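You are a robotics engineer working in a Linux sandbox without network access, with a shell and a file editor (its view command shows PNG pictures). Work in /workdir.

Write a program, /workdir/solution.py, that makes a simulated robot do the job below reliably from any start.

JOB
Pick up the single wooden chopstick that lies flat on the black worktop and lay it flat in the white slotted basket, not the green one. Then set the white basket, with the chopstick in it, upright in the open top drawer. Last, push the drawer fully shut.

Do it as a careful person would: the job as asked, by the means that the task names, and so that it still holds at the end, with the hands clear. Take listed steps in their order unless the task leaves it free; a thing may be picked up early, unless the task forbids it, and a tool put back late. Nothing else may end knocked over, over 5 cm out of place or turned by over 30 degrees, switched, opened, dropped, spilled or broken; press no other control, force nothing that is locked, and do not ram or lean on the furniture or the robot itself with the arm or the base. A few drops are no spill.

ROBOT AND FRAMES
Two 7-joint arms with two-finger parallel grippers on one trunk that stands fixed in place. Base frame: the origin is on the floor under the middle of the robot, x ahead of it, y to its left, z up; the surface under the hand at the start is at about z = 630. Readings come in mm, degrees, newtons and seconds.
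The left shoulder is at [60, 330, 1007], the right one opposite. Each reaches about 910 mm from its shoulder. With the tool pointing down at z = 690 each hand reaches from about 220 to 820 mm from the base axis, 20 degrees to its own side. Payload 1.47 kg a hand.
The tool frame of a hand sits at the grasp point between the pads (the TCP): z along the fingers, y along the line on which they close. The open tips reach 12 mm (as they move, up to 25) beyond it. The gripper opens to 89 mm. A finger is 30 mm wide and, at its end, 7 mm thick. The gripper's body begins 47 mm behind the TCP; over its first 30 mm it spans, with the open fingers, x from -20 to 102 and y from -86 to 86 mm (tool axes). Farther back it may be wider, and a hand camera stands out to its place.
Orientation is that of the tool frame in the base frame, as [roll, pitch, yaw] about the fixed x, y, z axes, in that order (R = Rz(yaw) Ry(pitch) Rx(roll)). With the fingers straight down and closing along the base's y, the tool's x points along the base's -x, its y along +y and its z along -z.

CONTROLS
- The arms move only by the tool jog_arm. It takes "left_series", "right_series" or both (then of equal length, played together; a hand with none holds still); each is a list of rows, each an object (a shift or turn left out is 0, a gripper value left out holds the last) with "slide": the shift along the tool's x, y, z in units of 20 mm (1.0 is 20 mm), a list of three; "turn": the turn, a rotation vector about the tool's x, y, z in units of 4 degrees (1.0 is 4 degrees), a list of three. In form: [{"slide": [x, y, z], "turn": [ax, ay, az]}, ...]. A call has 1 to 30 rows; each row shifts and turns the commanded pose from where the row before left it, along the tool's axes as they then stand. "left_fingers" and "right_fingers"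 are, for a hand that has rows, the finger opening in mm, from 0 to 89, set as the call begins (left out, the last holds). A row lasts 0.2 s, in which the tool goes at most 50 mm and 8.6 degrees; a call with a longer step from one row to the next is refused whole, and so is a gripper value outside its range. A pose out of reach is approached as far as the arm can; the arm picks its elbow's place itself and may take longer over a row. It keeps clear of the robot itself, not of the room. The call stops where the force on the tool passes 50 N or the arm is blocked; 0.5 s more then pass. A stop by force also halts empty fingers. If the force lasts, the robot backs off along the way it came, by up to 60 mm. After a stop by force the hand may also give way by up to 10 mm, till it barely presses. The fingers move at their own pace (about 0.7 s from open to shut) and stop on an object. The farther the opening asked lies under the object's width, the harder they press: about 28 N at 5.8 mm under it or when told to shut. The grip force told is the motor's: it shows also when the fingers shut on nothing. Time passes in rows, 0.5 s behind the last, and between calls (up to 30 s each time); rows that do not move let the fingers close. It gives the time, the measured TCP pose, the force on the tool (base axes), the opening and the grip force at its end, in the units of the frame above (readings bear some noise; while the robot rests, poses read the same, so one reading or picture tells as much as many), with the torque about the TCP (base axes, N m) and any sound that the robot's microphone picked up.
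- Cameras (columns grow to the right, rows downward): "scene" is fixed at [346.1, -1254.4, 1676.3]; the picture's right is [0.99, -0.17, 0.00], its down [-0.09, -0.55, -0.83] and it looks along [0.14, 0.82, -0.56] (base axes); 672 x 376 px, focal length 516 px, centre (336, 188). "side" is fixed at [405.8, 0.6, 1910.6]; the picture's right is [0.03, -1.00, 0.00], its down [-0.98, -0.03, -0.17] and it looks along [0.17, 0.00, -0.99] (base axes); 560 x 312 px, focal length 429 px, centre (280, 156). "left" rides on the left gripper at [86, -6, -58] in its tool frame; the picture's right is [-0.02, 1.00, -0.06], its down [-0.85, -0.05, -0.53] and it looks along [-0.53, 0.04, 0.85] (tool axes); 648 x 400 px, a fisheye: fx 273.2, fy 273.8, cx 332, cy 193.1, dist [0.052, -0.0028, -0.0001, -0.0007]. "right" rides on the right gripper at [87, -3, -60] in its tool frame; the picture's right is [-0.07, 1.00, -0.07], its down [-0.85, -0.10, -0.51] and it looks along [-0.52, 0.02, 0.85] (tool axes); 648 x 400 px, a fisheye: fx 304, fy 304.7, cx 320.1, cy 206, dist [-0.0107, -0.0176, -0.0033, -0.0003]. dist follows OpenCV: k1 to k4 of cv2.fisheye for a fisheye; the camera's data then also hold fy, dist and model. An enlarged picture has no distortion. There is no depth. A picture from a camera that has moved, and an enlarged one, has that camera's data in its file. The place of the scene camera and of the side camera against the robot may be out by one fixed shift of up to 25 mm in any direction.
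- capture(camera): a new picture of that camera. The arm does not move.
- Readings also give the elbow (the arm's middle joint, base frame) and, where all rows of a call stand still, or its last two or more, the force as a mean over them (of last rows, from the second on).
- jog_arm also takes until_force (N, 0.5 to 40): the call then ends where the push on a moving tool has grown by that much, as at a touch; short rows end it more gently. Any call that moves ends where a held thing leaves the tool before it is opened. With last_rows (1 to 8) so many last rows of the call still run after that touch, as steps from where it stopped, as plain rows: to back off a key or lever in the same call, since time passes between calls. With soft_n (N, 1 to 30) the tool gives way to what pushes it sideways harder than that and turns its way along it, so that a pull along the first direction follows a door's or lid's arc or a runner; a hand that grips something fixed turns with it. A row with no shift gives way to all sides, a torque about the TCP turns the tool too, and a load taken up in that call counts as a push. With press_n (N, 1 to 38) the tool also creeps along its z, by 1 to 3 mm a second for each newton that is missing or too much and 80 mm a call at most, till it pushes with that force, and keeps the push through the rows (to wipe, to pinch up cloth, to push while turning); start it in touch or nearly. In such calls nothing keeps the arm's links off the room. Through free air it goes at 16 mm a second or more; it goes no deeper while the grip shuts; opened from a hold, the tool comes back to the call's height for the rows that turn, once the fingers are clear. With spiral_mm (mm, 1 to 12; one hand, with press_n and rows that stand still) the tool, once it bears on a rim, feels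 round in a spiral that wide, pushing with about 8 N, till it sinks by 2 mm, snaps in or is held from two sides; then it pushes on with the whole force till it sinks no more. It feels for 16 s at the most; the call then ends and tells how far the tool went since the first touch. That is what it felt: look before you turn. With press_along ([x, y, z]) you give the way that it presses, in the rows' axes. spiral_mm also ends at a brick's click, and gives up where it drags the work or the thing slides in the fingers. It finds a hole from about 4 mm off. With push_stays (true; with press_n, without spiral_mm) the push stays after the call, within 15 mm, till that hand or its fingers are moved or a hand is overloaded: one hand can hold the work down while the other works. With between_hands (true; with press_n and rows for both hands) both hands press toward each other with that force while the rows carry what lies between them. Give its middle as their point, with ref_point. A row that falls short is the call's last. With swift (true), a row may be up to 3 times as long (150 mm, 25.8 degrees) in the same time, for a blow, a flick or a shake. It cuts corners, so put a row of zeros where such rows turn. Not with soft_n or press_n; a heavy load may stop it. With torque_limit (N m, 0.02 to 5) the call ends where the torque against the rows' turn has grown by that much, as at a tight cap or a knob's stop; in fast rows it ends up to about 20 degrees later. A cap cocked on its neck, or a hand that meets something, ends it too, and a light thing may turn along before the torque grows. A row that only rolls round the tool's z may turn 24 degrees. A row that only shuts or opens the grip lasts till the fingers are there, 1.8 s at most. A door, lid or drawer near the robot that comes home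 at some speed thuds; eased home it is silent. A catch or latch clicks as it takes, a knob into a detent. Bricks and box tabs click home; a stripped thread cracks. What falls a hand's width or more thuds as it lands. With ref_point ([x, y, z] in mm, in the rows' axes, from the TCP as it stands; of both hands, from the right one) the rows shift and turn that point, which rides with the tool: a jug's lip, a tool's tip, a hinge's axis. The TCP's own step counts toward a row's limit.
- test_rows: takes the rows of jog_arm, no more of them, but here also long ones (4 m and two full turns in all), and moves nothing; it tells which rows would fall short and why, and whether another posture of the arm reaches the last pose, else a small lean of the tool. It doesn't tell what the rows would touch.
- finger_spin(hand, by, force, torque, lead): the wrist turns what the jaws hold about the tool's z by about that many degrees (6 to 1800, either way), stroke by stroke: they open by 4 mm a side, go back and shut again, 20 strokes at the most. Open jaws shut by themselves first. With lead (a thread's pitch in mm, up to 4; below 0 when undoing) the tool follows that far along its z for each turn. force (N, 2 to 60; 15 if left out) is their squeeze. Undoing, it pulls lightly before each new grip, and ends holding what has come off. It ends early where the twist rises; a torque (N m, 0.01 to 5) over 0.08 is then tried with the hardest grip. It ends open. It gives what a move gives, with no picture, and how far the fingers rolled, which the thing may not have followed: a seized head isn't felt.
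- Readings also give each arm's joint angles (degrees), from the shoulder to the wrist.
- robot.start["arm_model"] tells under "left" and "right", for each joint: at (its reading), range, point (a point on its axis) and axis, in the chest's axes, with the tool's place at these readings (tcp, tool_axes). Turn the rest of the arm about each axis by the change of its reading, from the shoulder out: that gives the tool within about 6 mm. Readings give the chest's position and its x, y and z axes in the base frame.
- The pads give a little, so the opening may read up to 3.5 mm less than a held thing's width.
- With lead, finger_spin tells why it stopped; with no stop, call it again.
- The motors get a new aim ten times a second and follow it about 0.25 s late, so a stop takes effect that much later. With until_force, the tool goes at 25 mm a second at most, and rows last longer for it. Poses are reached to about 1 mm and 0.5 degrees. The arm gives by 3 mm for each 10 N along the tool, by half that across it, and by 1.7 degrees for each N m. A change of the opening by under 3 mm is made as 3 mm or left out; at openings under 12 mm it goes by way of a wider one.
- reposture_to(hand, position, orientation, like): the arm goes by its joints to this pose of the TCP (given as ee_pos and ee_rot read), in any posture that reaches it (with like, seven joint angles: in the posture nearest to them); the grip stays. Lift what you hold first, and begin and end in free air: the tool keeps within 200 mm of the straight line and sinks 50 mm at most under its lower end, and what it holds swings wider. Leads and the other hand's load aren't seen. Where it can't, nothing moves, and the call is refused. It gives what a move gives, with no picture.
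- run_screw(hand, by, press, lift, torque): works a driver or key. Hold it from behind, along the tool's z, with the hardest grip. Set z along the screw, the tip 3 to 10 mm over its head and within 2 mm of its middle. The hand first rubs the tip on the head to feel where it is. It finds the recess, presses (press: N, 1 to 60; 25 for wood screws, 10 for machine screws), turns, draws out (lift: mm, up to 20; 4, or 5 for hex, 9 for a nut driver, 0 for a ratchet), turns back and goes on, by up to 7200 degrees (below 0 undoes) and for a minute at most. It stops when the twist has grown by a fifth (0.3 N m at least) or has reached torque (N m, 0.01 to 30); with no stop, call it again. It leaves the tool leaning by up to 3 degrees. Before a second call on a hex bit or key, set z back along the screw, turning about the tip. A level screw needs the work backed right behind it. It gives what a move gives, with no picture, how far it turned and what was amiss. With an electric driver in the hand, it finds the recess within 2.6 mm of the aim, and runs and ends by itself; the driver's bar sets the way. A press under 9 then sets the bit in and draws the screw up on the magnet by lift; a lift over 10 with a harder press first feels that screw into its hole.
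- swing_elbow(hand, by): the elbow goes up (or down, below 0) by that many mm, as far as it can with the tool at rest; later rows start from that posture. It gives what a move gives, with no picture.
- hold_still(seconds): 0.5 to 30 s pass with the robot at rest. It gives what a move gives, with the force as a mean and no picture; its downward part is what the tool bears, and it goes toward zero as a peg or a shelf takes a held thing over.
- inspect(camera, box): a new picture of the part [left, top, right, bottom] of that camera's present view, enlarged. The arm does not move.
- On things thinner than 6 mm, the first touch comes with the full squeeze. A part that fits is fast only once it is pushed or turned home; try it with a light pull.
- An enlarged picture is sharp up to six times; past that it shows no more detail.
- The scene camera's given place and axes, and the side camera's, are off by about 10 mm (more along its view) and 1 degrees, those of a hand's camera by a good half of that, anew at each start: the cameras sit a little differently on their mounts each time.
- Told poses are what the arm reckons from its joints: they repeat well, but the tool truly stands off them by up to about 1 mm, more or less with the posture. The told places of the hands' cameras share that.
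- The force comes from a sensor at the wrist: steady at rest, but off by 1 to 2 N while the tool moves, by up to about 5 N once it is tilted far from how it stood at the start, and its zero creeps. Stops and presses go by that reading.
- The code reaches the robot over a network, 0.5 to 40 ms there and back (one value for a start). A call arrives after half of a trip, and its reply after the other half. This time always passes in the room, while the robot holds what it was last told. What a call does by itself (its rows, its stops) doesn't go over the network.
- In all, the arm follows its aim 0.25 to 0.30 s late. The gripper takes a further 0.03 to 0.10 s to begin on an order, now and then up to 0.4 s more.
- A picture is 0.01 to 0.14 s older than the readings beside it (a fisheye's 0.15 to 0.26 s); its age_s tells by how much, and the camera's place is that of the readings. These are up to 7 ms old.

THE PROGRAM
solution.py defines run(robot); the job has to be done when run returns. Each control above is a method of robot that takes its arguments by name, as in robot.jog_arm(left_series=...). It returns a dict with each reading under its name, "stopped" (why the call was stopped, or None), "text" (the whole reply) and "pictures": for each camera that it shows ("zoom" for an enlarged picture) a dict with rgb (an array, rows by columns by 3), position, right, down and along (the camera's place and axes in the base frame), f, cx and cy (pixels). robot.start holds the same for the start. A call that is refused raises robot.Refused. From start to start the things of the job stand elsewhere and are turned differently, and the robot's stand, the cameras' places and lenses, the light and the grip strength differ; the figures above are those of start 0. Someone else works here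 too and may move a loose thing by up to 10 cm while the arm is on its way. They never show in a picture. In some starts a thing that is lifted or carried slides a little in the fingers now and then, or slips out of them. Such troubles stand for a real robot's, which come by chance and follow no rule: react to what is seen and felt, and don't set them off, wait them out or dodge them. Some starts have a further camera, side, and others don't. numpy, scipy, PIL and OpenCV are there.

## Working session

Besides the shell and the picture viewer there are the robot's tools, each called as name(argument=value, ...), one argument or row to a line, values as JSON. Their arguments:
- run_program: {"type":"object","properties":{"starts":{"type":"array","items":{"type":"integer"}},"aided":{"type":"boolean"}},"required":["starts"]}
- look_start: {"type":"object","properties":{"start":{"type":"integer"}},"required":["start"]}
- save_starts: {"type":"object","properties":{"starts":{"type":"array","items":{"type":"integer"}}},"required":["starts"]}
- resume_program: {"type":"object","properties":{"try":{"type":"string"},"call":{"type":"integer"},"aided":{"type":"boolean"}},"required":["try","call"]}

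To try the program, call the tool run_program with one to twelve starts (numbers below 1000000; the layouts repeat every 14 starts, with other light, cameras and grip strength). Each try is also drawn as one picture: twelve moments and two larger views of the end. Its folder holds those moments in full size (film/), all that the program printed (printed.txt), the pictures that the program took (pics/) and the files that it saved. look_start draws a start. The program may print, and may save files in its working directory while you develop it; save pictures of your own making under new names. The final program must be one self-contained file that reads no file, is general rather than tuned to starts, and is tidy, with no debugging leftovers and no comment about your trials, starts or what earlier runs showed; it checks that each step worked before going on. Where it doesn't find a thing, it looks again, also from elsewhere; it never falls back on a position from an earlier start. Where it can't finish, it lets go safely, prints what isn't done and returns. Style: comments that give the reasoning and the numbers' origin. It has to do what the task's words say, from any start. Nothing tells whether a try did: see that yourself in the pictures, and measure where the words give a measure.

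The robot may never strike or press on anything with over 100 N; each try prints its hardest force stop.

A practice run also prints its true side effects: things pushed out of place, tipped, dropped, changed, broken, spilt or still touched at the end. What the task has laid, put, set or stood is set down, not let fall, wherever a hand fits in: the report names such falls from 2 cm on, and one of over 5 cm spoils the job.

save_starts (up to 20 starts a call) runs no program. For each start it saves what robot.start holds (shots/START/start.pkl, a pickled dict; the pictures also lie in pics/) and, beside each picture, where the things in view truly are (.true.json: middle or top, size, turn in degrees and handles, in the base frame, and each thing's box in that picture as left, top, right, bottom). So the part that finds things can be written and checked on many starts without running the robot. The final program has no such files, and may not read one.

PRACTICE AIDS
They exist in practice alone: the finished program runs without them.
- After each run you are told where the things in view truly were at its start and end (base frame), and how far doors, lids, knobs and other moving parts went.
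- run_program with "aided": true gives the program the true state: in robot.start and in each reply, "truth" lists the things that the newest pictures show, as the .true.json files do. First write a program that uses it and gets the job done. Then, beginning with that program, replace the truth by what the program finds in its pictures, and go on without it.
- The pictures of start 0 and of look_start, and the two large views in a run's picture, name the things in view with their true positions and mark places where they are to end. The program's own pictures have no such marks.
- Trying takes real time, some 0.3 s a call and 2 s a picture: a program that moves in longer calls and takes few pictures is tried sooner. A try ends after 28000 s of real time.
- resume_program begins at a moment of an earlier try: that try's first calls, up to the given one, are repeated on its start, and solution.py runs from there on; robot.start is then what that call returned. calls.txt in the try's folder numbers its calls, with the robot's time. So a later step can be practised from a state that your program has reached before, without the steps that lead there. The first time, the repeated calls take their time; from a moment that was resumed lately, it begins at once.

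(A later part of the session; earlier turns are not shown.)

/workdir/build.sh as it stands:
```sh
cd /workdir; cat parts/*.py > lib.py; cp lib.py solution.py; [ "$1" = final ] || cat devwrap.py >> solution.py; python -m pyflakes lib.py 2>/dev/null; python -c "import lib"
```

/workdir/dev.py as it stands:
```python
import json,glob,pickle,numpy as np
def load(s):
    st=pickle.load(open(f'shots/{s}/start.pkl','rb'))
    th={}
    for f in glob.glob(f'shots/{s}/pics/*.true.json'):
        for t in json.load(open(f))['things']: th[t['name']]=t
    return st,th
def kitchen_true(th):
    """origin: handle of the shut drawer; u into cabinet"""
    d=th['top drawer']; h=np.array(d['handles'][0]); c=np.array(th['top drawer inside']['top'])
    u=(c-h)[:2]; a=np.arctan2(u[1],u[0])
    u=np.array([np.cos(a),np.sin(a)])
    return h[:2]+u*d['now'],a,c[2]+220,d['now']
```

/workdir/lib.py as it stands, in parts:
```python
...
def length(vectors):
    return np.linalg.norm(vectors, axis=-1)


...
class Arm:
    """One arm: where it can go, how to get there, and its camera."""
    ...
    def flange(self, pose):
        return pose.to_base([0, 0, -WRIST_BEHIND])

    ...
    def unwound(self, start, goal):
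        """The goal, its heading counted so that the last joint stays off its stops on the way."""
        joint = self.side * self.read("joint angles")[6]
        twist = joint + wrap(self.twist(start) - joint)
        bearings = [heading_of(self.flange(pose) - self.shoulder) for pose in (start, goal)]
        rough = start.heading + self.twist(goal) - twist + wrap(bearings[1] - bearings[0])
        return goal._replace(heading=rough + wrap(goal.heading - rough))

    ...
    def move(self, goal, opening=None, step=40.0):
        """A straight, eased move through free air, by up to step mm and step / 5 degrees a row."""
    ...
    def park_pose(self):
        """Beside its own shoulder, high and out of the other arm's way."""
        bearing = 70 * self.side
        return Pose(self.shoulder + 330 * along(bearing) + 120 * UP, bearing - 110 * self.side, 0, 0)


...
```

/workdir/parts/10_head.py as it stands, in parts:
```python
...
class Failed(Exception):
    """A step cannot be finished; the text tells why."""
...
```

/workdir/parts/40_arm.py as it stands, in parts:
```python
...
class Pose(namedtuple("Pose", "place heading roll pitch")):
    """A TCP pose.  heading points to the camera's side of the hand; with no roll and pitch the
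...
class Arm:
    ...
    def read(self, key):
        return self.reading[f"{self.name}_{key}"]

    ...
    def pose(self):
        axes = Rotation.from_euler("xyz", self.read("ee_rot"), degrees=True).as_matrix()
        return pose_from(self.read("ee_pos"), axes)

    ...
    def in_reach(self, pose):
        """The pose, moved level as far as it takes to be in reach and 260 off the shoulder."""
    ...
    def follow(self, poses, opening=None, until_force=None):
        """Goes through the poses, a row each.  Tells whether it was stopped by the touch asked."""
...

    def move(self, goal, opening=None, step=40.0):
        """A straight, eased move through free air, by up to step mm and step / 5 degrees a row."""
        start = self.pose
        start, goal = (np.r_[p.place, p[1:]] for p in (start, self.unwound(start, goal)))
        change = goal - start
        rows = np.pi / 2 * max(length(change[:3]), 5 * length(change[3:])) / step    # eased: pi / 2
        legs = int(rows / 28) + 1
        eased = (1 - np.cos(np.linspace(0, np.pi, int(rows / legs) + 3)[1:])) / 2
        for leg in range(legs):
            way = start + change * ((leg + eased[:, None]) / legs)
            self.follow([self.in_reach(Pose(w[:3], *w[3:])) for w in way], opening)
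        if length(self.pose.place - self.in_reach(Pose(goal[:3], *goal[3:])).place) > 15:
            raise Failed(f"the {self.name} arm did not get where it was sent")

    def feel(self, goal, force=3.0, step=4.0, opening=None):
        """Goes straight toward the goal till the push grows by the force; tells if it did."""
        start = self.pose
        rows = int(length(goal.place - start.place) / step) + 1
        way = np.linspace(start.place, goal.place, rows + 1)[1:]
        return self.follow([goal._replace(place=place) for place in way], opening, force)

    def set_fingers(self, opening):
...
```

```bash
cd /workdir; cat parts/20_view.py parts/30_things.py
```

```text
# ---------------------------------------------------------------------------- pictures

class View:
    """A picture with its camera's model; shift corrects the camera's told place."""

    def __init__(self, picture, shift=0.0):
        self.rgb = cv2.GaussianBlur(picture["rgb"].astype(np.float32), (0, 0), 0.7)
        self.grey = self.rgb.mean(2)
        # Log brightness makes contrasts independent of exposure; the 12 tames grain in the dark.
        self.log = np.log(self.grey + 12)
        self.redness = np.log((self.rgb[..., 0] + 12) / (self.rgb[..., 2] + 12))
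        self.place = np.array(picture["position"]) + shift
        told = np.array([picture["right"], picture["down"], picture["along"]]).T
        self.axes = Rotation.from_matrix(told).as_matrix()
        self.focal = np.array([picture["f"], picture.get("fy", picture["f"])])
        self.centre = np.array([picture["cx"], picture["cy"]])
        self.dist = picture["dist"] if picture.get("model") == "fisheye" else None
        rows, columns = self.grey.shape
        self.clear = np.zeros((rows, columns), np.float32)
        self.clear[3:-3, 3:-3] = 1
        if self.dist is not None:    # a fisheye is black outside a circle as wide as the picture
            offset = lattice(np.arange(rows) - rows / 2, np.arange(columns) - columns / 2)
            self.clear[length(offset) > 0.47 * columns] = 0

    def project(self, points):
        ray = (points - self.place) @ self.axes
        if self.dist is None:
            return ray[..., :2] / np.maximum(ray[..., 2:], 1e-3) * self.focal + self.centre
        radius = np.hypot(ray[..., 0], ray[..., 1]) + 1e-9
        angle = np.minimum(np.arctan2(radius, ray[..., 2]), 1.4)
        bent = angle * np.polyval([*self.dist[::-1], 1.0], angle * angle)
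        return ray[..., :2] * (bent / radius)[..., None] * self.focal + self.centre

    def sample(self, image, pixels):
        grid = np.clip(pixels, -9, 9999).astype(np.float32).reshape(-1, pixels.shape[-2], 2)
        values = [cv2.remap(image, grid[i:i + 30000], None, cv2.INTER_LINEAR)
                  for i in range(0, len(grid), 30000)]    # remap takes under 32767 rows
        return np.concatenate(values).reshape(pixels.shape[:-1] + image.shape[2:])

    def at(self, image, points):
        return self.sample(image, self.project(points))

    def sees(self, points):
        return self.at(self.clear, points) > 0.99

    def hide(self, corners):
        """Marks what lies behind the convex body with these corners as unseen."""
        hull = cv2.convexHull(np.clip(self.project(corners), -999, 1999).astype(np.int32))
        cv2.fillConvexPoly(self.clear, hull, 0.0)


class Overhead:
    """A picture laid on a level square about a point, to be searched at any heading."""

    def __init__(self, view, image, middle, half, step):
        self.middle, self.step, self.n = middle, step, int(half / step)
        ticks = np.arange(-self.n, self.n + 1) * step
        self.points = lattice(ticks, ticks, [0])[:, :, 0] + middle
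        pixels = view.project(self.points)
        self.image = view.sample(image, pixels)
        self.seen = (view.sample(view.clear, pixels) > 0.99).astype(np.float32)

    def turned(self, image, heading):
        """The image with its first index running along the heading."""
        matrix = cv2.getRotationMatrix2D((self.n, self.n), -float(heading), 1)
        return cv2.warpAffine(image, matrix, image.shape[1::-1])

    def mean(self, image, long, wide, ahead=0.0, aside=0.0):
        """At each place, the mean over a box that lies so far ahead of it and to its left."""
        size = [2 * int(side / self.step / 2) + 1 for side in (wide, long)]
        shift = np.float32([[1, 0, -aside / self.step], [0, 1, -ahead / self.step]])
        return cv2.warpAffine(cv2.blur(image, size, borderType=cv2.BORDER_CONSTANT), shift,
                              image.shape[1::-1])

    def best(self, score, headings, count, apart):
        """The places and headings where score(heading), a turned image, is highest."""
        peaks = []
        for heading in headings:
            image = score(heading)
            for _ in range(count):
                _, value, _, (column, row) = cv2.minMaxLoc(image)
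                offset = np.array([row - self.n, column - self.n, 0]) * self.step
                peaks.append((value, self.middle + turn(2, heading) @ offset, heading))
                cv2.circle(image, (column, row), int(apart / self.step), 0.0, -1)
        kept = []
        for value, place, heading in sorted(peaks, key=lambda peak: -peak[0]):
            if value > 0 and all(length(place - other) > apart for other, _ in kept):
                kept.append((place, heading))
        return kept[:count]


# Points on a thing's edges, the edges' directions, the side that is brighter (0 if either may
# be), and whether the thing itself leaves each in sight.
Edges = namedtuple("Edges", "points tangents bright shown")


def cross_sections(view, edges, offsets):
    """Brightness across the edges in sight, turned so that it should rise along the offsets."""
    pixels = view.project(edges.points)
    used = edges.shown & (view.sample(view.clear, pixels) > 0.99)
    normals = unit(view.project(edges.points + edges.tangents) - pixels)[:, ::-1] * [-1, 1]
    side = np.sign(((view.project(edges.points + edges.bright) - pixels) * normals).sum(1))
    normals[side < 0] *= -1
    profiles = view.sample(view.grey, pixels[:, None] + normals[:, None] * offsets[:, None])
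    return profiles, side == 0, used, pixels, normals


def edge_strength(view, edges):
    """Sum of the contrasts across the edges, each capped so that no few can dominate."""
    profiles, either, used, _, _ = cross_sections(view, edges, np.array([-2.0, 2.0]))
    step = np.diff(np.log(profiles + 12))[:, 0]
    return np.clip(np.where(either, abs(step), step), 0, 0.3)[used].sum()


def edge_offsets(view, edges, reach):
    """How many pixels off each edge the picture's steepest step lies, and how clear that is."""
    offsets = np.arange(-reach - 1, reach + 1.1, 0.5)
    profiles, either, used, pixels, normals = cross_sections(view, edges, offsets)
    slope = profiles[:, 2:] - profiles[:, :-2]
    slope[either] = abs(slope[either])
    nearness = np.exp(-0.5 * (offsets[1:-1] / reach) ** 2)
    peak = np.clip((slope * nearness).argmax(1), 1, slope.shape[1] - 2)
    each = np.arange(len(peak))
    before, top, after = (slope[each, peak + i] for i in (-1, 0, 1))
    vertex = np.clip(0.5 * (before - after) / np.minimum(before - 2 * top + after, -1e-6), -1, 1)
    clarity = np.clip(top / (profiles[each, peak + 1] + 15) / 0.08, 0, 1)    # 8 % a pixel is sharp
    return offsets[peak + 1] + 0.5 * vertex, clarity * used, used, pixels, normals


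def fit_edges(views, model, guess, spread, reaches=(10, 7, 5, 3, 2, 2)):
    """Robust least-squares fit of model(values, camera's place) -> Edges to the views.

    spread tells how far each value may be from its guess (0 holds it fixed).  The search across
    the edges narrows from round to round by the given reaches in pixels.
    """
    guess, spread = np.array(guess, float), np.array(spread, float)
    values, free = guess.copy(), np.flatnonzero(spread)
    for reach in reaches:
        slopes, errors, weights = [], [], []
        for view in views:
            error, clarity, _, pixels, normals = edge_offsets(view, model(values, view.place), reach)
            nudged = [model(values + 0.01 * np.eye(len(values))[i], view.place).points for i in free]
            slopes.append(((view.project(np.array(nudged)) - pixels) * normals).sum(2).T / 0.01)
            errors.append(error)
            weights.append(clarity ** 2)
        slopes, errors, weights = np.vstack(slopes), np.hstack(errors), np.hstack(weights)
        prior, step = spread[free] ** -2, np.zeros(len(free))
        for _ in range(5):
            weighted = slopes.T * weights / (1 + ((errors - slopes @ step) / (0.25 * reach)) ** 2)
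            step = np.linalg.solve(weighted @ slopes + np.diag(prior),
                                   weighted @ errors - prior * (values - guess)[free])
        values[free] += step
    return values


def edge_hits(view, edges, within):
    """Which edge points the picture bears out within so many pixels, and which are in sight."""
    error, clarity, used, _, _ = edge_offsets(view, edges, within + 2)
    return (abs(error) < within) & (clarity > 0.4), used


def share(hits, used):
    """Share of hits; the 6 keeps a handful of points in sight from passing as a match."""
    return hits.sum() / (used.sum() + 6)


def lines(*segments):
    """Edge points, directions and bright sides of segments (start, end, count, bright side)."""
    parts = [(np.linspace(start, end, count), np.tile(unit(np.subtract(end, start)), (count, 1)),
              np.tile(bright, (count, 1))) for start, end, count, bright in segments]
    return [np.vstack(column).astype(float) for column in zip(*parts)]


def camera_shift(pictures):
    """A hand camera's true place less its told one, in tool axes, by where it sees the fingers.

    pictures: (picture, TCP, tool axes, opening) with the fingers wide open.  The mounts are off
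    by up to some 20 mm, far more than the job allows, but the fingers' shape is known: 30 wide,
    7 thick at the end, reaching 12 beyond the TCP.
    """
    def score(shifts, picture, tcp, axes, opening):
        segments = []
        for side in (1, -1):
            inner, outer = side * opening / 2, side * (opening / 2 + 7)
            segments += [([14.8, outer, 11], [14.8, outer, -1], 6, 0),
                         ([14.8, inner + side * 2.5, 11.7], [14.8, outer - side * 1.5, 11.7], 3, 0),
                         ([-11, inner, 11.7], [11, inner, 11.7], 9, 0),
                         ([-14.8, inner, 8], [-14.8, inner, -20], 10, 0)]
        points, tangents, _ = lines(*segments)
        view = View(picture)
        gradient = np.dstack(np.gradient(cv2.GaussianBlur(view.log, (0, 0), 0.7))[::-1])
        way = unit(view.project((points + tangents) @ axes.T + tcp)
                   - view.project(points @ axes.T + tcp))
        seen = view.at(gradient, (points - shifts[:, None]) @ axes.T + tcp)
        across, lengthwise = (abs((seen * v).sum(2)) for v in (way[:, ::-1] * [-1, 1], way))
        return np.tanh(np.maximum(across - lengthwise, 0) / 0.1).mean(1)

    best = np.zeros(3)
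    for half, step in ((24, 1.5), (2, 0.5), (0.5, 0.25)):
        ticks = np.arange(-half, half + 0.1, step)
        shifts = lattice(ticks, ticks, ticks).reshape(-1, 3) + best
        doubt = 0.2 * (length(shifts) / 25) ** 2    # of two like matches the smaller shift wins
        best = shifts[(sum(score(shifts, *shot) for shot in pictures) - doubt * (half > 2)).argmax()]
    return best


# ---------------------------------------------------------------------------- the kitchen

class Kitchen(namedtuple("Kitchen", "x y z heading opening")):
    """Where the kitchen frame is, and how far the drawer stands open."""

    def to_base(self, points):
        return np.asarray(points, float) @ turn(2, self.heading).T + self[:3]

    def from_base(self, points):
        return (points - np.array(self[:3])) @ turn(2, self.heading)


FIXED_EDGES = lines(*[([EDGE_U, a, EDGE_Z], [EDGE_U, b, EDGE_Z], 18, [-1, 0, 0])
                      for a, b in ((-700, -330), (-150, 150), (330, 800))])
SIDE_EDGES = lines(*[segment for s in (1, -1) for segment in (
    ([-130, s * SIDE_IN, FLOOR_Z], [40, s * SIDE_IN, FLOOR_Z], 14, [0, -s, 0]),
    ([-150, s * SIDE_OUT, SIDE_TOP], [-30, s * SIDE_OUT, SIDE_TOP], 14, [0, s, 0]))])
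FRONT_EDGES = lines(
    *[([u, -290, PANEL_TOP], [u, 290, PANEL_TOP], 24, [0, 0, 0]) for u in (PANEL_OUT, PANEL_IN)],
    *[([PANEL_OUT + 4, v, PANEL_TOP], [PANEL_IN - 4, v, PANEL_TOP], 4, [0, 0, 0])
      for v in (PANEL_HALF, -PANEL_HALF)],
    *[([0, v, HANDLE_Z], [15, v, HANDLE_Z], 4, [0, v, 0]) for v in (HANDLE_HALF, -HANDLE_HALF)],
    ([HANDLE_U, -55, HANDLE_Z], [HANDLE_U, 55, HANDLE_Z], 12, [-1, 0, 0]))


def kitchen_edges(values, camera, groups=(FIXED_EDGES, SIDE_EDGES, FRONT_EDGES)):
    kitchen = Kitchen(*values)
    points = np.vstack([group[0] - [kitchen.opening * (group is FRONT_EDGES), 0, 0]
                        for group in groups])
    tangents, bright = (np.vstack([group[i] for group in groups]) @ turn(2, kitchen.heading).T
                        for i in (1, 2))
    # The worktop hides what lies behind its edge; a side wall seen edge-on or from outside
    # does not show its foot.
    eye = kitchen.from_base(camera)
    sight_u = eye[0] + (points[:, 0] - eye[0]) * (eye[2] - EDGE_Z) / (eye[2] - points[:, 2])
    on_side = np.hstack([np.full(len(group[0]), group is SIDE_EDGES) for group in groups])
    shown = (sight_u < EDGE_U + 1) & ~(on_side & (np.sign(points[:, 1]) * eye[1] > SIDE_IN - 60))
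    return Edges(kitchen.to_base(points), tangents, bright, shown)


def worktop_lines(view):
    """Headings and distances of the long edges where light furniture meets a wide dark band."""
    headings, distances = np.arange(-90, 90, 1.5), np.arange(250, 1100, 8.0)
    local = lattice(np.arange(238, 1200, 8.0), np.arange(-1100, 1101, 40), [USUAL_WORKTOP_Z + EDGE_Z])
    scores = []
    for heading in headings:
        points = local[:, :, 0] @ turn(2, heading).T
        light, seen, n = view.at(view.log, points), view.sees(points), len(distances)
        behind = np.maximum.reduce([light[i:i + n] for i in (3, 7, 11)])
        scores.append((np.clip(light[:n] - behind, 0, 0.6) * seen[:n] * seen[11:11 + n]).sum(1))
    scores, found = np.array(scores), []
    for _ in range(3):
        i, j = np.unravel_index(scores.argmax(), scores.shape)
        found.append((headings[i], distances[j]))
        scores[max(i - 4, 0):i + 5, max(j - 6, 0):j + 7] = 0
    return found


def kitchen_quality(view, kitchen):
    """The poorest share of edges borne out, among the worktop, the side walls and the front."""
    return min(share(*edge_hits(view, kitchen_edges(kitchen, view.place, [group]), 1.5))
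               for group in (FIXED_EDGES, SIDE_EDGES, FRONT_EDGES))


def find_kitchen(view):
    """The worktop's edge first, then the side walls along it, then the front before it."""
    def scan(options, group):
        strengths = [edge_strength(view, kitchen_edges(o, view.place, [group])) for o in options]
        return options[int(np.argmax(strengths))]

    found = []
    for heading, distance in worktop_lines(view):
        beside = turn(2, heading)[:, 1]
        origin = along(heading) * (distance - EDGE_U) + beside * (beside @ view.place)
        line = fit_edges([view], lambda v, camera: kitchen_edges(v, camera, [FIXED_EDGES]),
                         [*origin[:2], USUAL_WORKTOP_Z, heading, 0], [10, 10, 0, 2, 0])
        kitchen = scan([Kitchen(*Kitchen(*line).to_base([0, v, 0]), line[3], 0)
                        for v in range(-800, 801, 4)], SIDE_EDGES)
        kitchen = scan([kitchen._replace(opening=o) for o in np.arange(120, TRAVEL + 10, 2)],
                       FRONT_EDGES)
        found.append(Kitchen(*fit_edges([view], kitchen_edges, kitchen, [15, 15, 15, 2, 15])))
    best = max(found, key=lambda kitchen: kitchen_quality(view, kitchen))
    return best if kitchen_quality(view, best) > 0.35 else None


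# ---------------------------------------------------------------------------- the basket

class Basket(namedtuple("Basket", "x y z heading roll pitch growth", defaults=(0, 0, 0))):
    """The middle of its underside, its turn, and by how many percent it is over the usual size."""

    @property
    def place(self):
        return np.array(self[:3])

    @property
    def axes(self):
        return turn(2, self.heading) @ turn(0, self.roll) @ turn(1, self.pitch)

    def to_base(self, points):
        return np.asarray(points, float) * (1 + self.growth / 100) @ self.axes.T + self.place

    def from_base(self, points):
        return (points - self.place) @ self.axes / (1 + self.growth / 100)


def outline(long, wide, radius, z):
    """Points round a rounded rectangle, and their outward normals."""
    a, b = long / 2 - radius, wide / 2 - radius
    cores = [(x * a, s * b, 90 * s) for s in (1, -1) for x in np.linspace(-1, 1, 18)]
    cores += [(s * a, y * b, 90 - 90 * s) for s in (1, -1) for y in np.linspace(-1, 1, 6)]
    cores += [(a * np.sign(along(t)[0]), b * np.sign(along(t)[1]), t) for t in range(9, 360, 18)]
    normals = np.array([along(t) for _, _, t in cores])
    return np.array([(x, y, z) for x, y, _ in cores]) + radius * normals, normals


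RIM_POINTS, OUTWARD = outline(*RIM)
FOOT_POINTS, _ = outline(*FOOT)
ROUND = np.cross(UP, OUTWARD)
SLOT_EDGES = lines(*[
    ([x + s * SLOT_WIDTH / 2, -24, SLOT_Z], [x + s * SLOT_WIDTH / 2, 24, SLOT_Z], 4, [s, 0, 0])
    for x in np.arange(-5, 6) * SLOT_PITCH for s in (1, -1)], *[
    ([-5 * SLOT_PITCH, y, SLOT_Z], [5 * SLOT_PITCH, y, SLOT_Z], 11, [0, y, 0])
    for y in (SLOT_LENGTH / 2, -SLOT_LENGTH / 2)])
FLOOR_BARS = lattice((np.arange(-5, 5) + 0.5) * SLOT_PITCH, np.arange(-30, 31, 6),
                     [BASKET_FLOOR]).reshape(-1, 3)


def through_rim(points, eye, margin):
    """Which points inside the basket are seen through its top (all in the basket's frame)."""
    crossing = points + (eye - points) * ((RIM[3] - points[..., 2:]) / (eye[2] - points[..., 2:]))
    return (abs(crossing[..., :2]) < np.array(RIM[:2]) / 2 - margin).all(-1)


def basket_edges(values, camera):
    """Its outline (the rim, or the foot where a wall faces the camera) and its floor's slots."""
    basket = Basket(*values)
    eye, axes = basket.from_base(camera), basket.axes
    facing = (unit(np.cross(ROUND, RIM_POINTS - FOOT_POINTS)) * unit(eye - RIM_POINTS)).sum(1)
    return Edges(basket.to_base(np.vstack([RIM_POINTS, FOOT_POINTS, SLOT_EDGES[0]])),
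                 np.vstack([ROUND, ROUND, SLOT_EDGES[1]]) @ axes.T,
                 np.vstack([-OUTWARD, -OUTWARD, SLOT_EDGES[2]]) @ axes.T,
                 np.hstack([facing < -0.02, facing > 0.1, through_rim(SLOT_EDGES[0], eye, 6)]))


def basket_quality(view, basket):
    """Mean share of edges borne out, over the long walls, the ends and the slots.

    The ends count for a third because the slots alone also fit a whole pitch further on.
    A right fit comes to 0.7 or more, one that is a pitch off to 0.55, anything else to 0.4.
    """
    within = np.clip(1.4 * view.focal[0] / length(view.place - basket.place), 1.2, 3)    # 1.4 mm
    hits, used = edge_hits(view, basket_edges(basket, view.place), within)
    kind = np.r_[np.tile(abs(OUTWARD[:, 0]) > 0.4, 2), np.full(len(SLOT_EDGES[0]), 2)]
    return np.mean([share(hits[kind == k], used[kind == k]) for k in range(3)])


def fit_basket(view, seed, spread=(15, 15, 2, 5, 0, 0, 2)):
    """The best fit near the seed or up to two slots along from it."""
    def from_seeds(basket, shifts, reaches):
        fits = [Basket(*fit_edges([view], basket_edges, [*basket.to_base([x, 0, 0]), *basket[3:]],
                                  spread, reaches)) for x in shifts]
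        return max(fits, key=lambda fit: basket_quality(view, fit))

    rough = from_seeds(seed, (0, -7, 7), (14, 10, 7, 5, 3, 2))
    return from_seeds(rough._replace(z=seed.z, growth=seed.growth),
                      np.arange(-2, 3) * SLOT_PITCH, (5, 4, 3, 2, 2))


def find_baskets(view, middle, half):
    """Baskets that stand on the level of middle, within the square about it."""
    plan = Overhead(view, view.log, middle + RIM[3] * UP, half, 4.0)

    def score(heading):
        """Lighter inside each of the rim's four sides than outside; unseen sides count a little."""
        image, seen = (plan.turned(i, heading) for i in (plan.image * plan.seen, plan.seen))

        def level(*box):
            part = plan.mean(seen, *box)
            return plan.mean(image, *box) / (part + 1e-3), part > 0.3

        total = 0
        for s in (1, -1):
            for inner, outer in (((230, 20, 0, 42 * s), (230, 28, 0, 72 * s)),
                                 ((20, 70, 128 * s, 0), (28, 70, 158 * s, 0))):
                (light, known), (dark, shown) = level(*inner), level(*outer)
                total += np.where(known & shown, np.tanh(light - dark), np.float32(0.25))
        return total

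    fits = [fit_basket(view, Basket(*place - RIM[3] * UP, heading))
            for place, heading in plan.best(score, range(0, 180, 4), 5, 80)]
    return [basket for basket in fits if basket_quality(view, basket) > BASKET_FOUND]


def is_white(view, basket):
    """The green basket has the same shape, so the floor's colour decides.

    Held against the whole picture, which takes the colour cast out, the white one's green is
    2 to 10 % weaker than its red and blue, the green one's 8 to 14 % stronger.
    """
    bars = basket.to_base(FLOOR_BARS)
    floor, picture = view.at(view.rgb, bars)[view.sees(bars)], view.rgb[view.clear > 0]
    red, green, blue = np.log((floor.sum(0) + 1) / picture.sum(0))
    return green - (red + blue) / 2 < 0.035


def find_white_basket(view, middle, half):
    white = [basket for basket in find_baskets(view, middle, half) if is_white(view, basket)]
    return max(white, key=lambda basket: basket_quality(view, basket), default=None)


# ---------------------------------------------------------------------------- the chopstick

# Its middle, the heading toward its tip, and how much of it the picture bears out (0 to 1).
Stick = namedtuple("Stick", "place heading quality")


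def strip(view, image, place, way, half):
    """The image beside a line: a row for each mm along it, a column for each mm across (+-18)."""
    local = lattice(np.arange(-half, half + 1), np.arange(-18, 19))
    points = place + local @ np.array([way, unit(np.cross(UP, way))])
    return view.at(image, points), view.sees(points[:, 15:22]).all(1)


def ridge(values, column=18):
    """By how much a strip's middle stands out over its flanks, 9 mm to either side."""
    left, middle, right = (values[:, column + i - 1:column + i + 2].mean(1) for i in (-8, 0, 8))
    return middle - (left + right) / 2


def centre_line(view, place, way, half):
    """Moves a line onto the tan streak next to it."""
    for _ in range(3):
        values, seen = strip(view, view.redness, place, way, half)
        values = cv2.blur(values, (1, 9))
        columns = np.arange(9, 28)
        ridges = np.array([ridge(values, column) for column in columns]).T
        peak = ridges.max(1)
        weights = np.maximum(ridges - 0.5 * peak[:, None], 0)
        offsets = weights @ (columns - 18) / (weights.sum(1) + 1e-9)
        s, fit = np.arange(-half, half + 1), np.zeros(2)
        good = seen & (peak > TAN / 2)
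        if good.sum() < 20:
            break
        for tolerance in (6, 3, 1.5, 1):
            misses = (offsets - np.polyval(fit, s))[good] / tolerance
            fit = np.polyfit(s[good], offsets[good], 1, w=1 / (1 + misses ** 2))
        beside = unit(np.cross(UP, way))
        place, way = place + fit[1] * beside, unit(way + fit[0] * beside)
    return place, way


def stick_evidence(view, place, way, half):
    """For each mm along a line: bare wood there, or the sleeve (+1 yes, -1 no, 0 unseen)."""
    redness, seen = strip(view, view.redness, place, way, half)
    red, light = ridge(redness), ridge(strip(view, view.log, place, way, half)[0])
    tan = red[seen & (red > TAN / 2)]
    level = max(np.median(tan), TAN) if len(tan) else TAN
    wood = np.clip(4 * red / level - 2, -1, 1)    # changes sign half way up the step
    sleeve = np.minimum(-wood, np.clip(np.maximum(light / 0.25, -red / 0.08) - 1, -1, 1))
    return wood * seen, sleeve * seen


def stick_match(wood, sleeve):
    """For each place of the middle, how well a chopstick pointing up the line explains it."""
    s = np.arange(-STICK_LENGTH / 2 - 10, STICK_LENGTH / 2 + 11)
    bare, covered = (s > SLEEVE_END) & (s <= s[-1] - 10), (s <= SLEEVE_END) & (s >= s[0] + 10)
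    return (np.correlate(wood, bare - 0.5 * ~bare, "same")
            + np.correlate(sleeve, 0.5 * covered - 0.25 * (s < s[0] + 10), "same"))


def fit_stick(view, place, heading):
    """The chopstick whose bare part has its middle about at the place."""
    place, way = centre_line(view, place, along(heading), 70)
    wood, sleeve = stick_evidence(view, place, way, 260)
    options = []
    for sign in (1, -1):
        match = stick_match(wood[::sign], sleeve[::sign])
        middle = np.flatnonzero(match > match.max() - 0.5).mean()
        # A perfect match comes to 160 for the wood and 80 for the sleeve.
        options.append(Stick(place + sign * way * (middle - 260), heading_of(sign * way),
                             match.max() / STICK_LENGTH))
    return max(options, key=lambda stick: stick.quality)


def find_stick(view, middle, half, wanted, least=STICK_FOUND):
    """The best chopstick that passes wanted(), on the level of middle in the square about it."""
    plan = Overhead(view, view.redness, middle + STICK_RADIUS * UP, half, 2.0)

    def score(heading):
        image, seen = (plan.turned(i, heading) for i in (plan.image, plan.seen))
        line, left, right = (plan.mean(image, 14, 2, 0, aside) for aside in (0, 9, -9))
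        return plan.mean(np.clip(line - np.maximum(left, right), -0.1, TAN) * seen, 150, 2)

    sticks = [fit_stick(view, *seed) for seed in plan.best(score, np.arange(0, 180, 2.5), 5, 90)]
    return max((stick for stick in sticks if stick.quality > least and wanted(stick)),
               key=lambda stick: stick.quality, default=None)


def stick_ends(stick):
    return stick.place + np.outer([-0.5, 0.5], STICK_LENGTH * along(stick.heading))
```

View /workdir/start0/pics/000_scene.png

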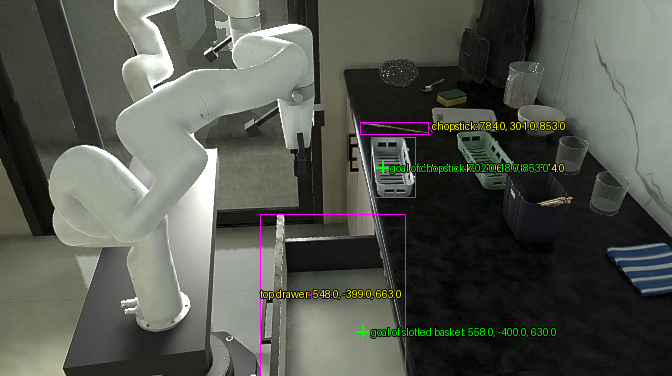

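```bash
cd /workdir; cat tv.py t5.py; cat > t7.py <<'E'
from tv import *
import lib, pickle
class R:
    def __init__(s,st): s.start=st
for s in (4,0,16,18):
    st=pickle.load(open(f'shots/{s}/start.pkl','rb'))
    a=lib.Arm.__new__(lib.Arm); a.name='right'; a.side=-1; a.reading=st; a.shoulder=np.array(st['chest position'])+[60,-330,0]
    def fol(poses,opening=None):
        b=a.pose; 
        print([ (round(float(lib.length(p.place-q.place)))) for p,q in zip([b]+poses,poses)])
        print([ round(float(lib.length((a.flange(p)-a.shoulder)[:2]))) for p in poses])
    a.follow=fol
    print(a.pose, a.unwound(a.pose,a.park_pose()), st['right_joint angles'])
    try: a.move(a.park_pose())
    except lib.Failed: pass
E
python t7.py
```

```text
import pickle,time,sys
from lib import *
from dev import load,kitchen_true
np.set_printoptions(precision=1,suppress=True,linewidth=200)
CAL=pickle.load(open('cal004.pkl','rb'))
def tp(r,h): return np.array(r[h+'_ee_pos']),Rotation.from_euler('xyz',r[h+'_ee_rot'],degrees=True).as_matrix()
def mk(pic,r,h,cal):
    p,R=tp(r,h); v=View(pic,R@cal); o=r[h+'_opening']
    for s in(1,-1): v.hide(lattice([-17,17],[s*(o/2-2),s*(o/2+17)],[15,-30]).reshape(-1,3)@R.T+p)
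    return v
def ktrue(th):
    o,a,zt,op=kitchen_true(th); return Kitchen(*o,zt,np.degrees(a),op)
def kerr(k,t): return np.r_[t.from_base(np.array(k[:3])),k.heading-t.heading,k.opening-t.opening]
from tv import *
class Rb: pass
def arms(st):
    r=Rb(); r.start=st; Arm.calibrate=lambda s,p:None
    return [Arm(r,h) for h in('left','right')]
def f(p): return None if p is None else (np.round(p[1:]).astype(int).tolist())
if __name__=='__main__':
  for s in range(14):
    st,th=load(s); K=ktrue(th); A=arms(st); c=th['chopstick']; b=th['white basket']
    B=Basket(*b['top'][:2],K.z,b['yaw']); S=Stick(np.array([*c['centre'][:2],K.z+3.5]),c['yaw'],1)
    print('---',s)
    for a in A:
        t=time.time(); p=plan_stick(a,S,K.z,B,lambda g:0); t1=time.time()-t
        if p.pose: 
            l=plan_stick_lay(a,p.details,B); k=plan_stick_pick(a,p.details,S,K.z,B)
            print(a.name,'stick %.1f'%p.cost,tuple(p.details),'o',k.details,'roll',p.pose.roll,'str %.0f tw %.0f'%(a.stretch(p.pose),a.twist(p.pose)),'lay roll',l.pose.roll,'str %.0f tw %.0f'%(a.stretch(l.pose),a.twist(l.pose)),'%.1fs'%t1)
        t=time.time(); p=plan_basket(a,B,lambda a,p,b:plan_drawer_place(a,p,b,K),lambda g:0); t1=time.time()-t
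        if p.pose:
            l=plan_drawer_place(a,p.pose,B,K)
            print(a.name,'basket %.1f'%p.cost,tuple(p.details),'str %.0f tw %.0f'%(a.stretch(p.pose),a.twist(p.pose)),'-> %.1f'%l.cost,K.from_base(l.details.place)[:2],'tcp',K.from_base(l.pose.place)[:2],'str %.0f tw %.0f'%(a.stretch(l.pose),a.twist(l.pose)),'%.1fs'%t1,end=' ')
        p=plan_push(a,K); print(a.name,'push %.1f'%p.cost,p.details)
Pose(place=array([ 317.6,   42.7, 1174.2]), heading=np.float64(-179.99999999999997), roll=np.float64(1.2722218725854067e-14), pitch=np.float64(0.0)) Pose(place=array([ 172.9, -640.3, 1126.9]), heading=np.float64(-320.0), roll=0, pitch=0) [51.0, -1.1, 4.3, 83.8, 0.1, 97.2, -124.7]
[2, 6, 10, 14, 18, 21, 25, 28, 30, 32, 34, 27, 33, 41, 49, 54, 55, 50, 43, 34, 27, 21, 21, 21, 18, 14, 10, 6, 2]
[451, 446, 436, 424, 408, 389, 367, 343, 317, 291, 264, 260, 260, 260, 260, 260, 260, 260, 260, 260, 260, 260, 272, 289, 303, 315, 323, 328, 330]
Pose(place=array([ 408.2, -289.3, 1105.5]), heading=np.float64(179.9), roll=np.float64(-1.2722218725854067e-14), pitch=np.float64(0.09999999999999377)) Pose(place=array([ 172.8, -640. , 1127.1]), heading=np.float64(40.0), roll=0, pitch=0) [84.3, -47.7, -47.3, 115.1, -33.6, 99.7, -138.1]
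[1, 4, 6, 8, 11, 13, 15, 17, 18, 20, 21, 22, 22, 23, 23, 23, 22, 22, 21, 20, 18, 17, 15, 13, 11, 8, 6, 4, 1]
[349, 347, 343, 338, 331, 324, 316, 307, 299, 290, 283, 276, 271, 268, 266, 267, 269, 273, 279, 285, 292, 300, 307, 313, 319, 324, 327, 329, 330]
Pose(place=array([ 386. ,   65.2, 1123.9]), heading=np.float64(-179.99999999999997), roll=np.float64(0.0), pitch=np.float64(0.0)) Pose(place=array([ 173. , -640.1, 1127. ]), heading=np.float64(-320.00000000000006), roll=0, pitch=0) [46.7, 8.5, 4.3, 80.8, -0.6, 90.7, -129.1]
[4, 10, 17, 23, 28, 32, 35, 36, 36, 35, 32, 24, 19, 16, 10, 4]
[509, 499, 484, 463, 438, 410, 380, 350, 321, 294, 271, 260, 260, 260, 260, 260]
[356, 11, 19, 27, 35, 42, 44, 43, 38, 31, 27, 28, 23, 17, 10, 4]
[260, 260, 260, 260, 260, 260, 260, 260, 260, 260, 269, 289, 306, 319, 327, 330]
Pose(place=array([ 386.3,   66.1, 1106. ]), heading=np.float64(179.9), roll=np.float64(-1.2722218725854067e-14), pitch=np.float64(0.09999999999999377)) Pose(place=array([ 172.8, -640. , 1127. ]), heading=np.float64(40.0), roll=0, pitch=0) [46.7, 7.7, 4.2, 84.9, -0.6, 87.4, -129.0]
[4, 10, 17, 23, 28, 32, 35, 36, 36, 35, 32, 24, 19, 16, 10, 4]
[510, 500, 484, 464, 439, 410, 380, 350, 321, 295, 272, 260, 260, 260, 260, 260]
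[357, 11, 19, 27, 35, 42, 45, 43, 38, 31, 27, 28, 23, 17, 10, 4]
[260, 260, 260, 260, 260, 260, 260, 260, 260, 260, 269, 289, 306, 319, 327, 330]
```

```bash
cd /workdir; python - <<'E'
p='parts/40_arm.py'; s=open(p).read()
a=s.index("    def move(self, goal"); b=s.index("    def feel(")
s=s[:a]+'''    def move(self, goal, opening=None, step=40.0):
        """An eased move through free air, by up to step mm and step / 5 degrees a row.

        It goes straight, but for bending round what is out of reach.
        """
        start = self.pose
        line = np.linspace(*(np.r_[p.place, p[1:]] for p in (start, self.unwound(start, goal))), 40)
        way = np.array([np.r_[self.in_reach(Pose(w[:3], *w[3:])).place, w[3:]] for w in line])
        way[0] = line[0]
        steps = np.diff(way, axis=0)
        gone = np.r_[0, np.cumsum(np.maximum(length(steps[:, :3]), 5 * length(steps[:, 3:])))]
        rows = np.pi / 2 * gone[-1] / step    # easing makes the longest row pi / 2 of the mean
        legs = int(rows / 28) + 1
        eased = (1 - np.cos(np.linspace(0, np.pi, int(rows / legs) + 3)[1:])) / 2
        for leg in range(legs):
            stops = np.array([np.interp((leg + eased) / legs * gone[-1], gone, w) for w in way.T]).T
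            self.follow([Pose(w[:3], *w[3:]) for w in stops], opening)
        if length(self.pose.place - way[-1, :3]) > 15:
            raise Failed(f"the {self.name} arm did not get where it was sent")

'''+s[b:]
open(p,'w').write(s)
E
sh build.sh
```

```text
(no output)
```

run_program(
  starts=[4],
  aided=true,
)

```text
start 4: the program ran to its end; ended at 32 s after 16 calls; force stops 0; side effects: none; picture: runs/008_start4/film.png
truly, at the start (base frame, mm): chopstick middle [417.0, 789.0, 843.0], turned -82.0 degrees; white basket top [678.0, 387.0, 844.0], turned -74.0 degrees; slotted basket middle [681.0, 388.0, 864.0], turned -74.0 degrees; top drawer inside top [695.0, 145.0, 620.0], turned -51.0 degrees; top drawer middle [687.0, 138.0, 654.0], slid to 294.7 (shut 0.0, open 420.0)
truly, at the end (base frame, mm): chopstick middle [417.0, 789.0, 843.0], turned -82.0 degrees; white basket top [678.0, 387.0, 844.0], turned -74.0 degrees; slotted basket middle [681.0, 388.0, 864.0], turned -74.0 degrees; top drawer inside top [695.0, 145.0, 620.0], turned -51.0 degrees; top drawer middle [687.0, 138.0, 654.0], slid to 294.7 (shut 0.0, open 420.0); kitchen scale tare button middle [522.0, 949.0, 859.0], slid to -0.0 (shut 0.0, open 2.0); kitchen scale middle [563.0, 1042.0, 849.0], turned -56.0 degrees; slotted basket middle [732.0, 752.0, 864.0], turned -48.0 degrees; sponge middle [345.0, 1108.0, 856.0]
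truly, parts that move: top drawer slides from 0 (shut) to 420 (open) mm: 294.7 at the start, 294.7 to 294.7 on the way, 294.7 at the end; kitchen scale tare button slides from 0 (shut) to 2 (open) mm: -0 at the start, -0 to -0 on the way, -0 at the end
stick_into_basket the fingers did not come down on the worktop beside the chopstick
```

```bash
cd /workdir; cat runs/008_start4/log.txt
```

```text
camera_shift -> [ 1.8  5.8 -9.8]
camera_shift -> [-3.5 -2.8  4.8]
find_kitchen -> Kitchen(718.9,171.1,829.6,38.6,298.5)
   #1 t 5.2 r 17  [ 318.9 -315.6 1149.5] F [ 0.   0.2 -0.1] o 88.9 q [ 26 -40 -13 120  -8 100 -91] 
   #2 t 9.2 r 17  [ 172.1 -640.4 1125. ] F [ 0.4 -0.3  0. ] o 88.9 q [ -1 -44 -42 115 -28 100 -79] 
   #3 t 12.9 l 16 {'left_fingers': 89.0} [ 345.2  661.5 1110.8] F [-0.2  0.1 -0.1] o 88.9 q [-53 -14   9 110 -11  77  64] 
   #4 t 16.7 l 16 {'left_fingers': 89.0} [ 498.3  615.9 1133.6] F [ 0.   0.  -0.1] o 88.9 q [-36 -14   3 115   0  48   0] 
   #6 PIC 0 (chopstick,[417. 789. 843.],-82.0,(839.0,848.0)) (white basket,[678. 387. 844.],-74.0,) tilt 0
camera_shift -> [ 2.2  5.5 -9.8]
find_white_basket -> Basket(679.4,387.4,830.0,105.8,0.00,0.00,1.49) q 0.84
find_stick -> Stick([413.8 796.7 833.1],-81.8,0.94)
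best_arm -> Choice(0.00,Pose([413.8 796.7 854.6],98.2,0,0),StickGrip(0,-1,0))
   #7 t 23.3 l 16 {'left_fingers': 89.0} [414.2 796.2 924.6] F [0.  0.  0.2] o 88.9 q [-51  24  -2  92   1  64  45] 
   #9 PIC 1 (chopstick,[417. 789. 843.],-82.0,(839.0,848.0)) (white basket,[678. 387. 844.],-74.0,) tilt 0
find_stick -> Stick([415.9 783.8 833.1],-82.5,0.98)
   #10 t 25.3 l 2 {'left_fingers': 89.0} [415.8 783.2 923.8] F [ 0.1  0.2 -0.3] o 88.9 q [-50  22  -2  95   0  63  45] 
   #12 PIC 2 (chopstick,[417. 789. 843.],-82.0,(839.0,848.0)) (white basket,[678. 387. 844.],-74.0,) tilt 0
find_stick -> Stick([416.4 781.4 833.1],-82.5,0.95)
hover_over_stick -> (StickGrip(0,-1,0),Choice(0.00,Pose([416.4 781.4 854.6],97.5,0,0),22.0))
   #13 t 28.8 l 9 {'until_force': 3.0, 'left_fingers': 22.0} [416.2 781.8 879.1] F [0.  0.1 0.2] o 21.4 q [-50  25  -2  99   1  56  45] 
   #14 t 29.9 l 3 {'until_force': 3.0, 'left_fingers': 22.0} [416.6 780.6 865.1] F [-0.1  0.3  0.5] o 21.4 q [-50  26  -2 100   1  54  45] 
   #15 t 31.1 l 21 {'until_force': 3.0, 'left_fingers': 22.0} [416.5 780.6 865.1] F [-0.4 -0.1  0.4] o 21.4 q [-50  26  -2 100   1  54  45] {'stopped': "stopped in row 3 (left hand): the force on the tool changed by as much as was asked; the commanded pose now lies on the row's line, as far along as the tool got", 'stopped in row 3 (left hand)': "the force on the tool changed by as much as was asked; the commanded pose now lies on the row's line, as far along as the tool got"}
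touch_down -> 10.5
pick_stick FAILED the fingers did not come down on the worktop beside the chopstick
   #16 t 32.3 l 3 {'left_fingers': 21.4} [416.7 780.6 865.1] F [-0.2  0.   0.1] o 21.4 q [-50  26  -2 100   1  54  45] 
```

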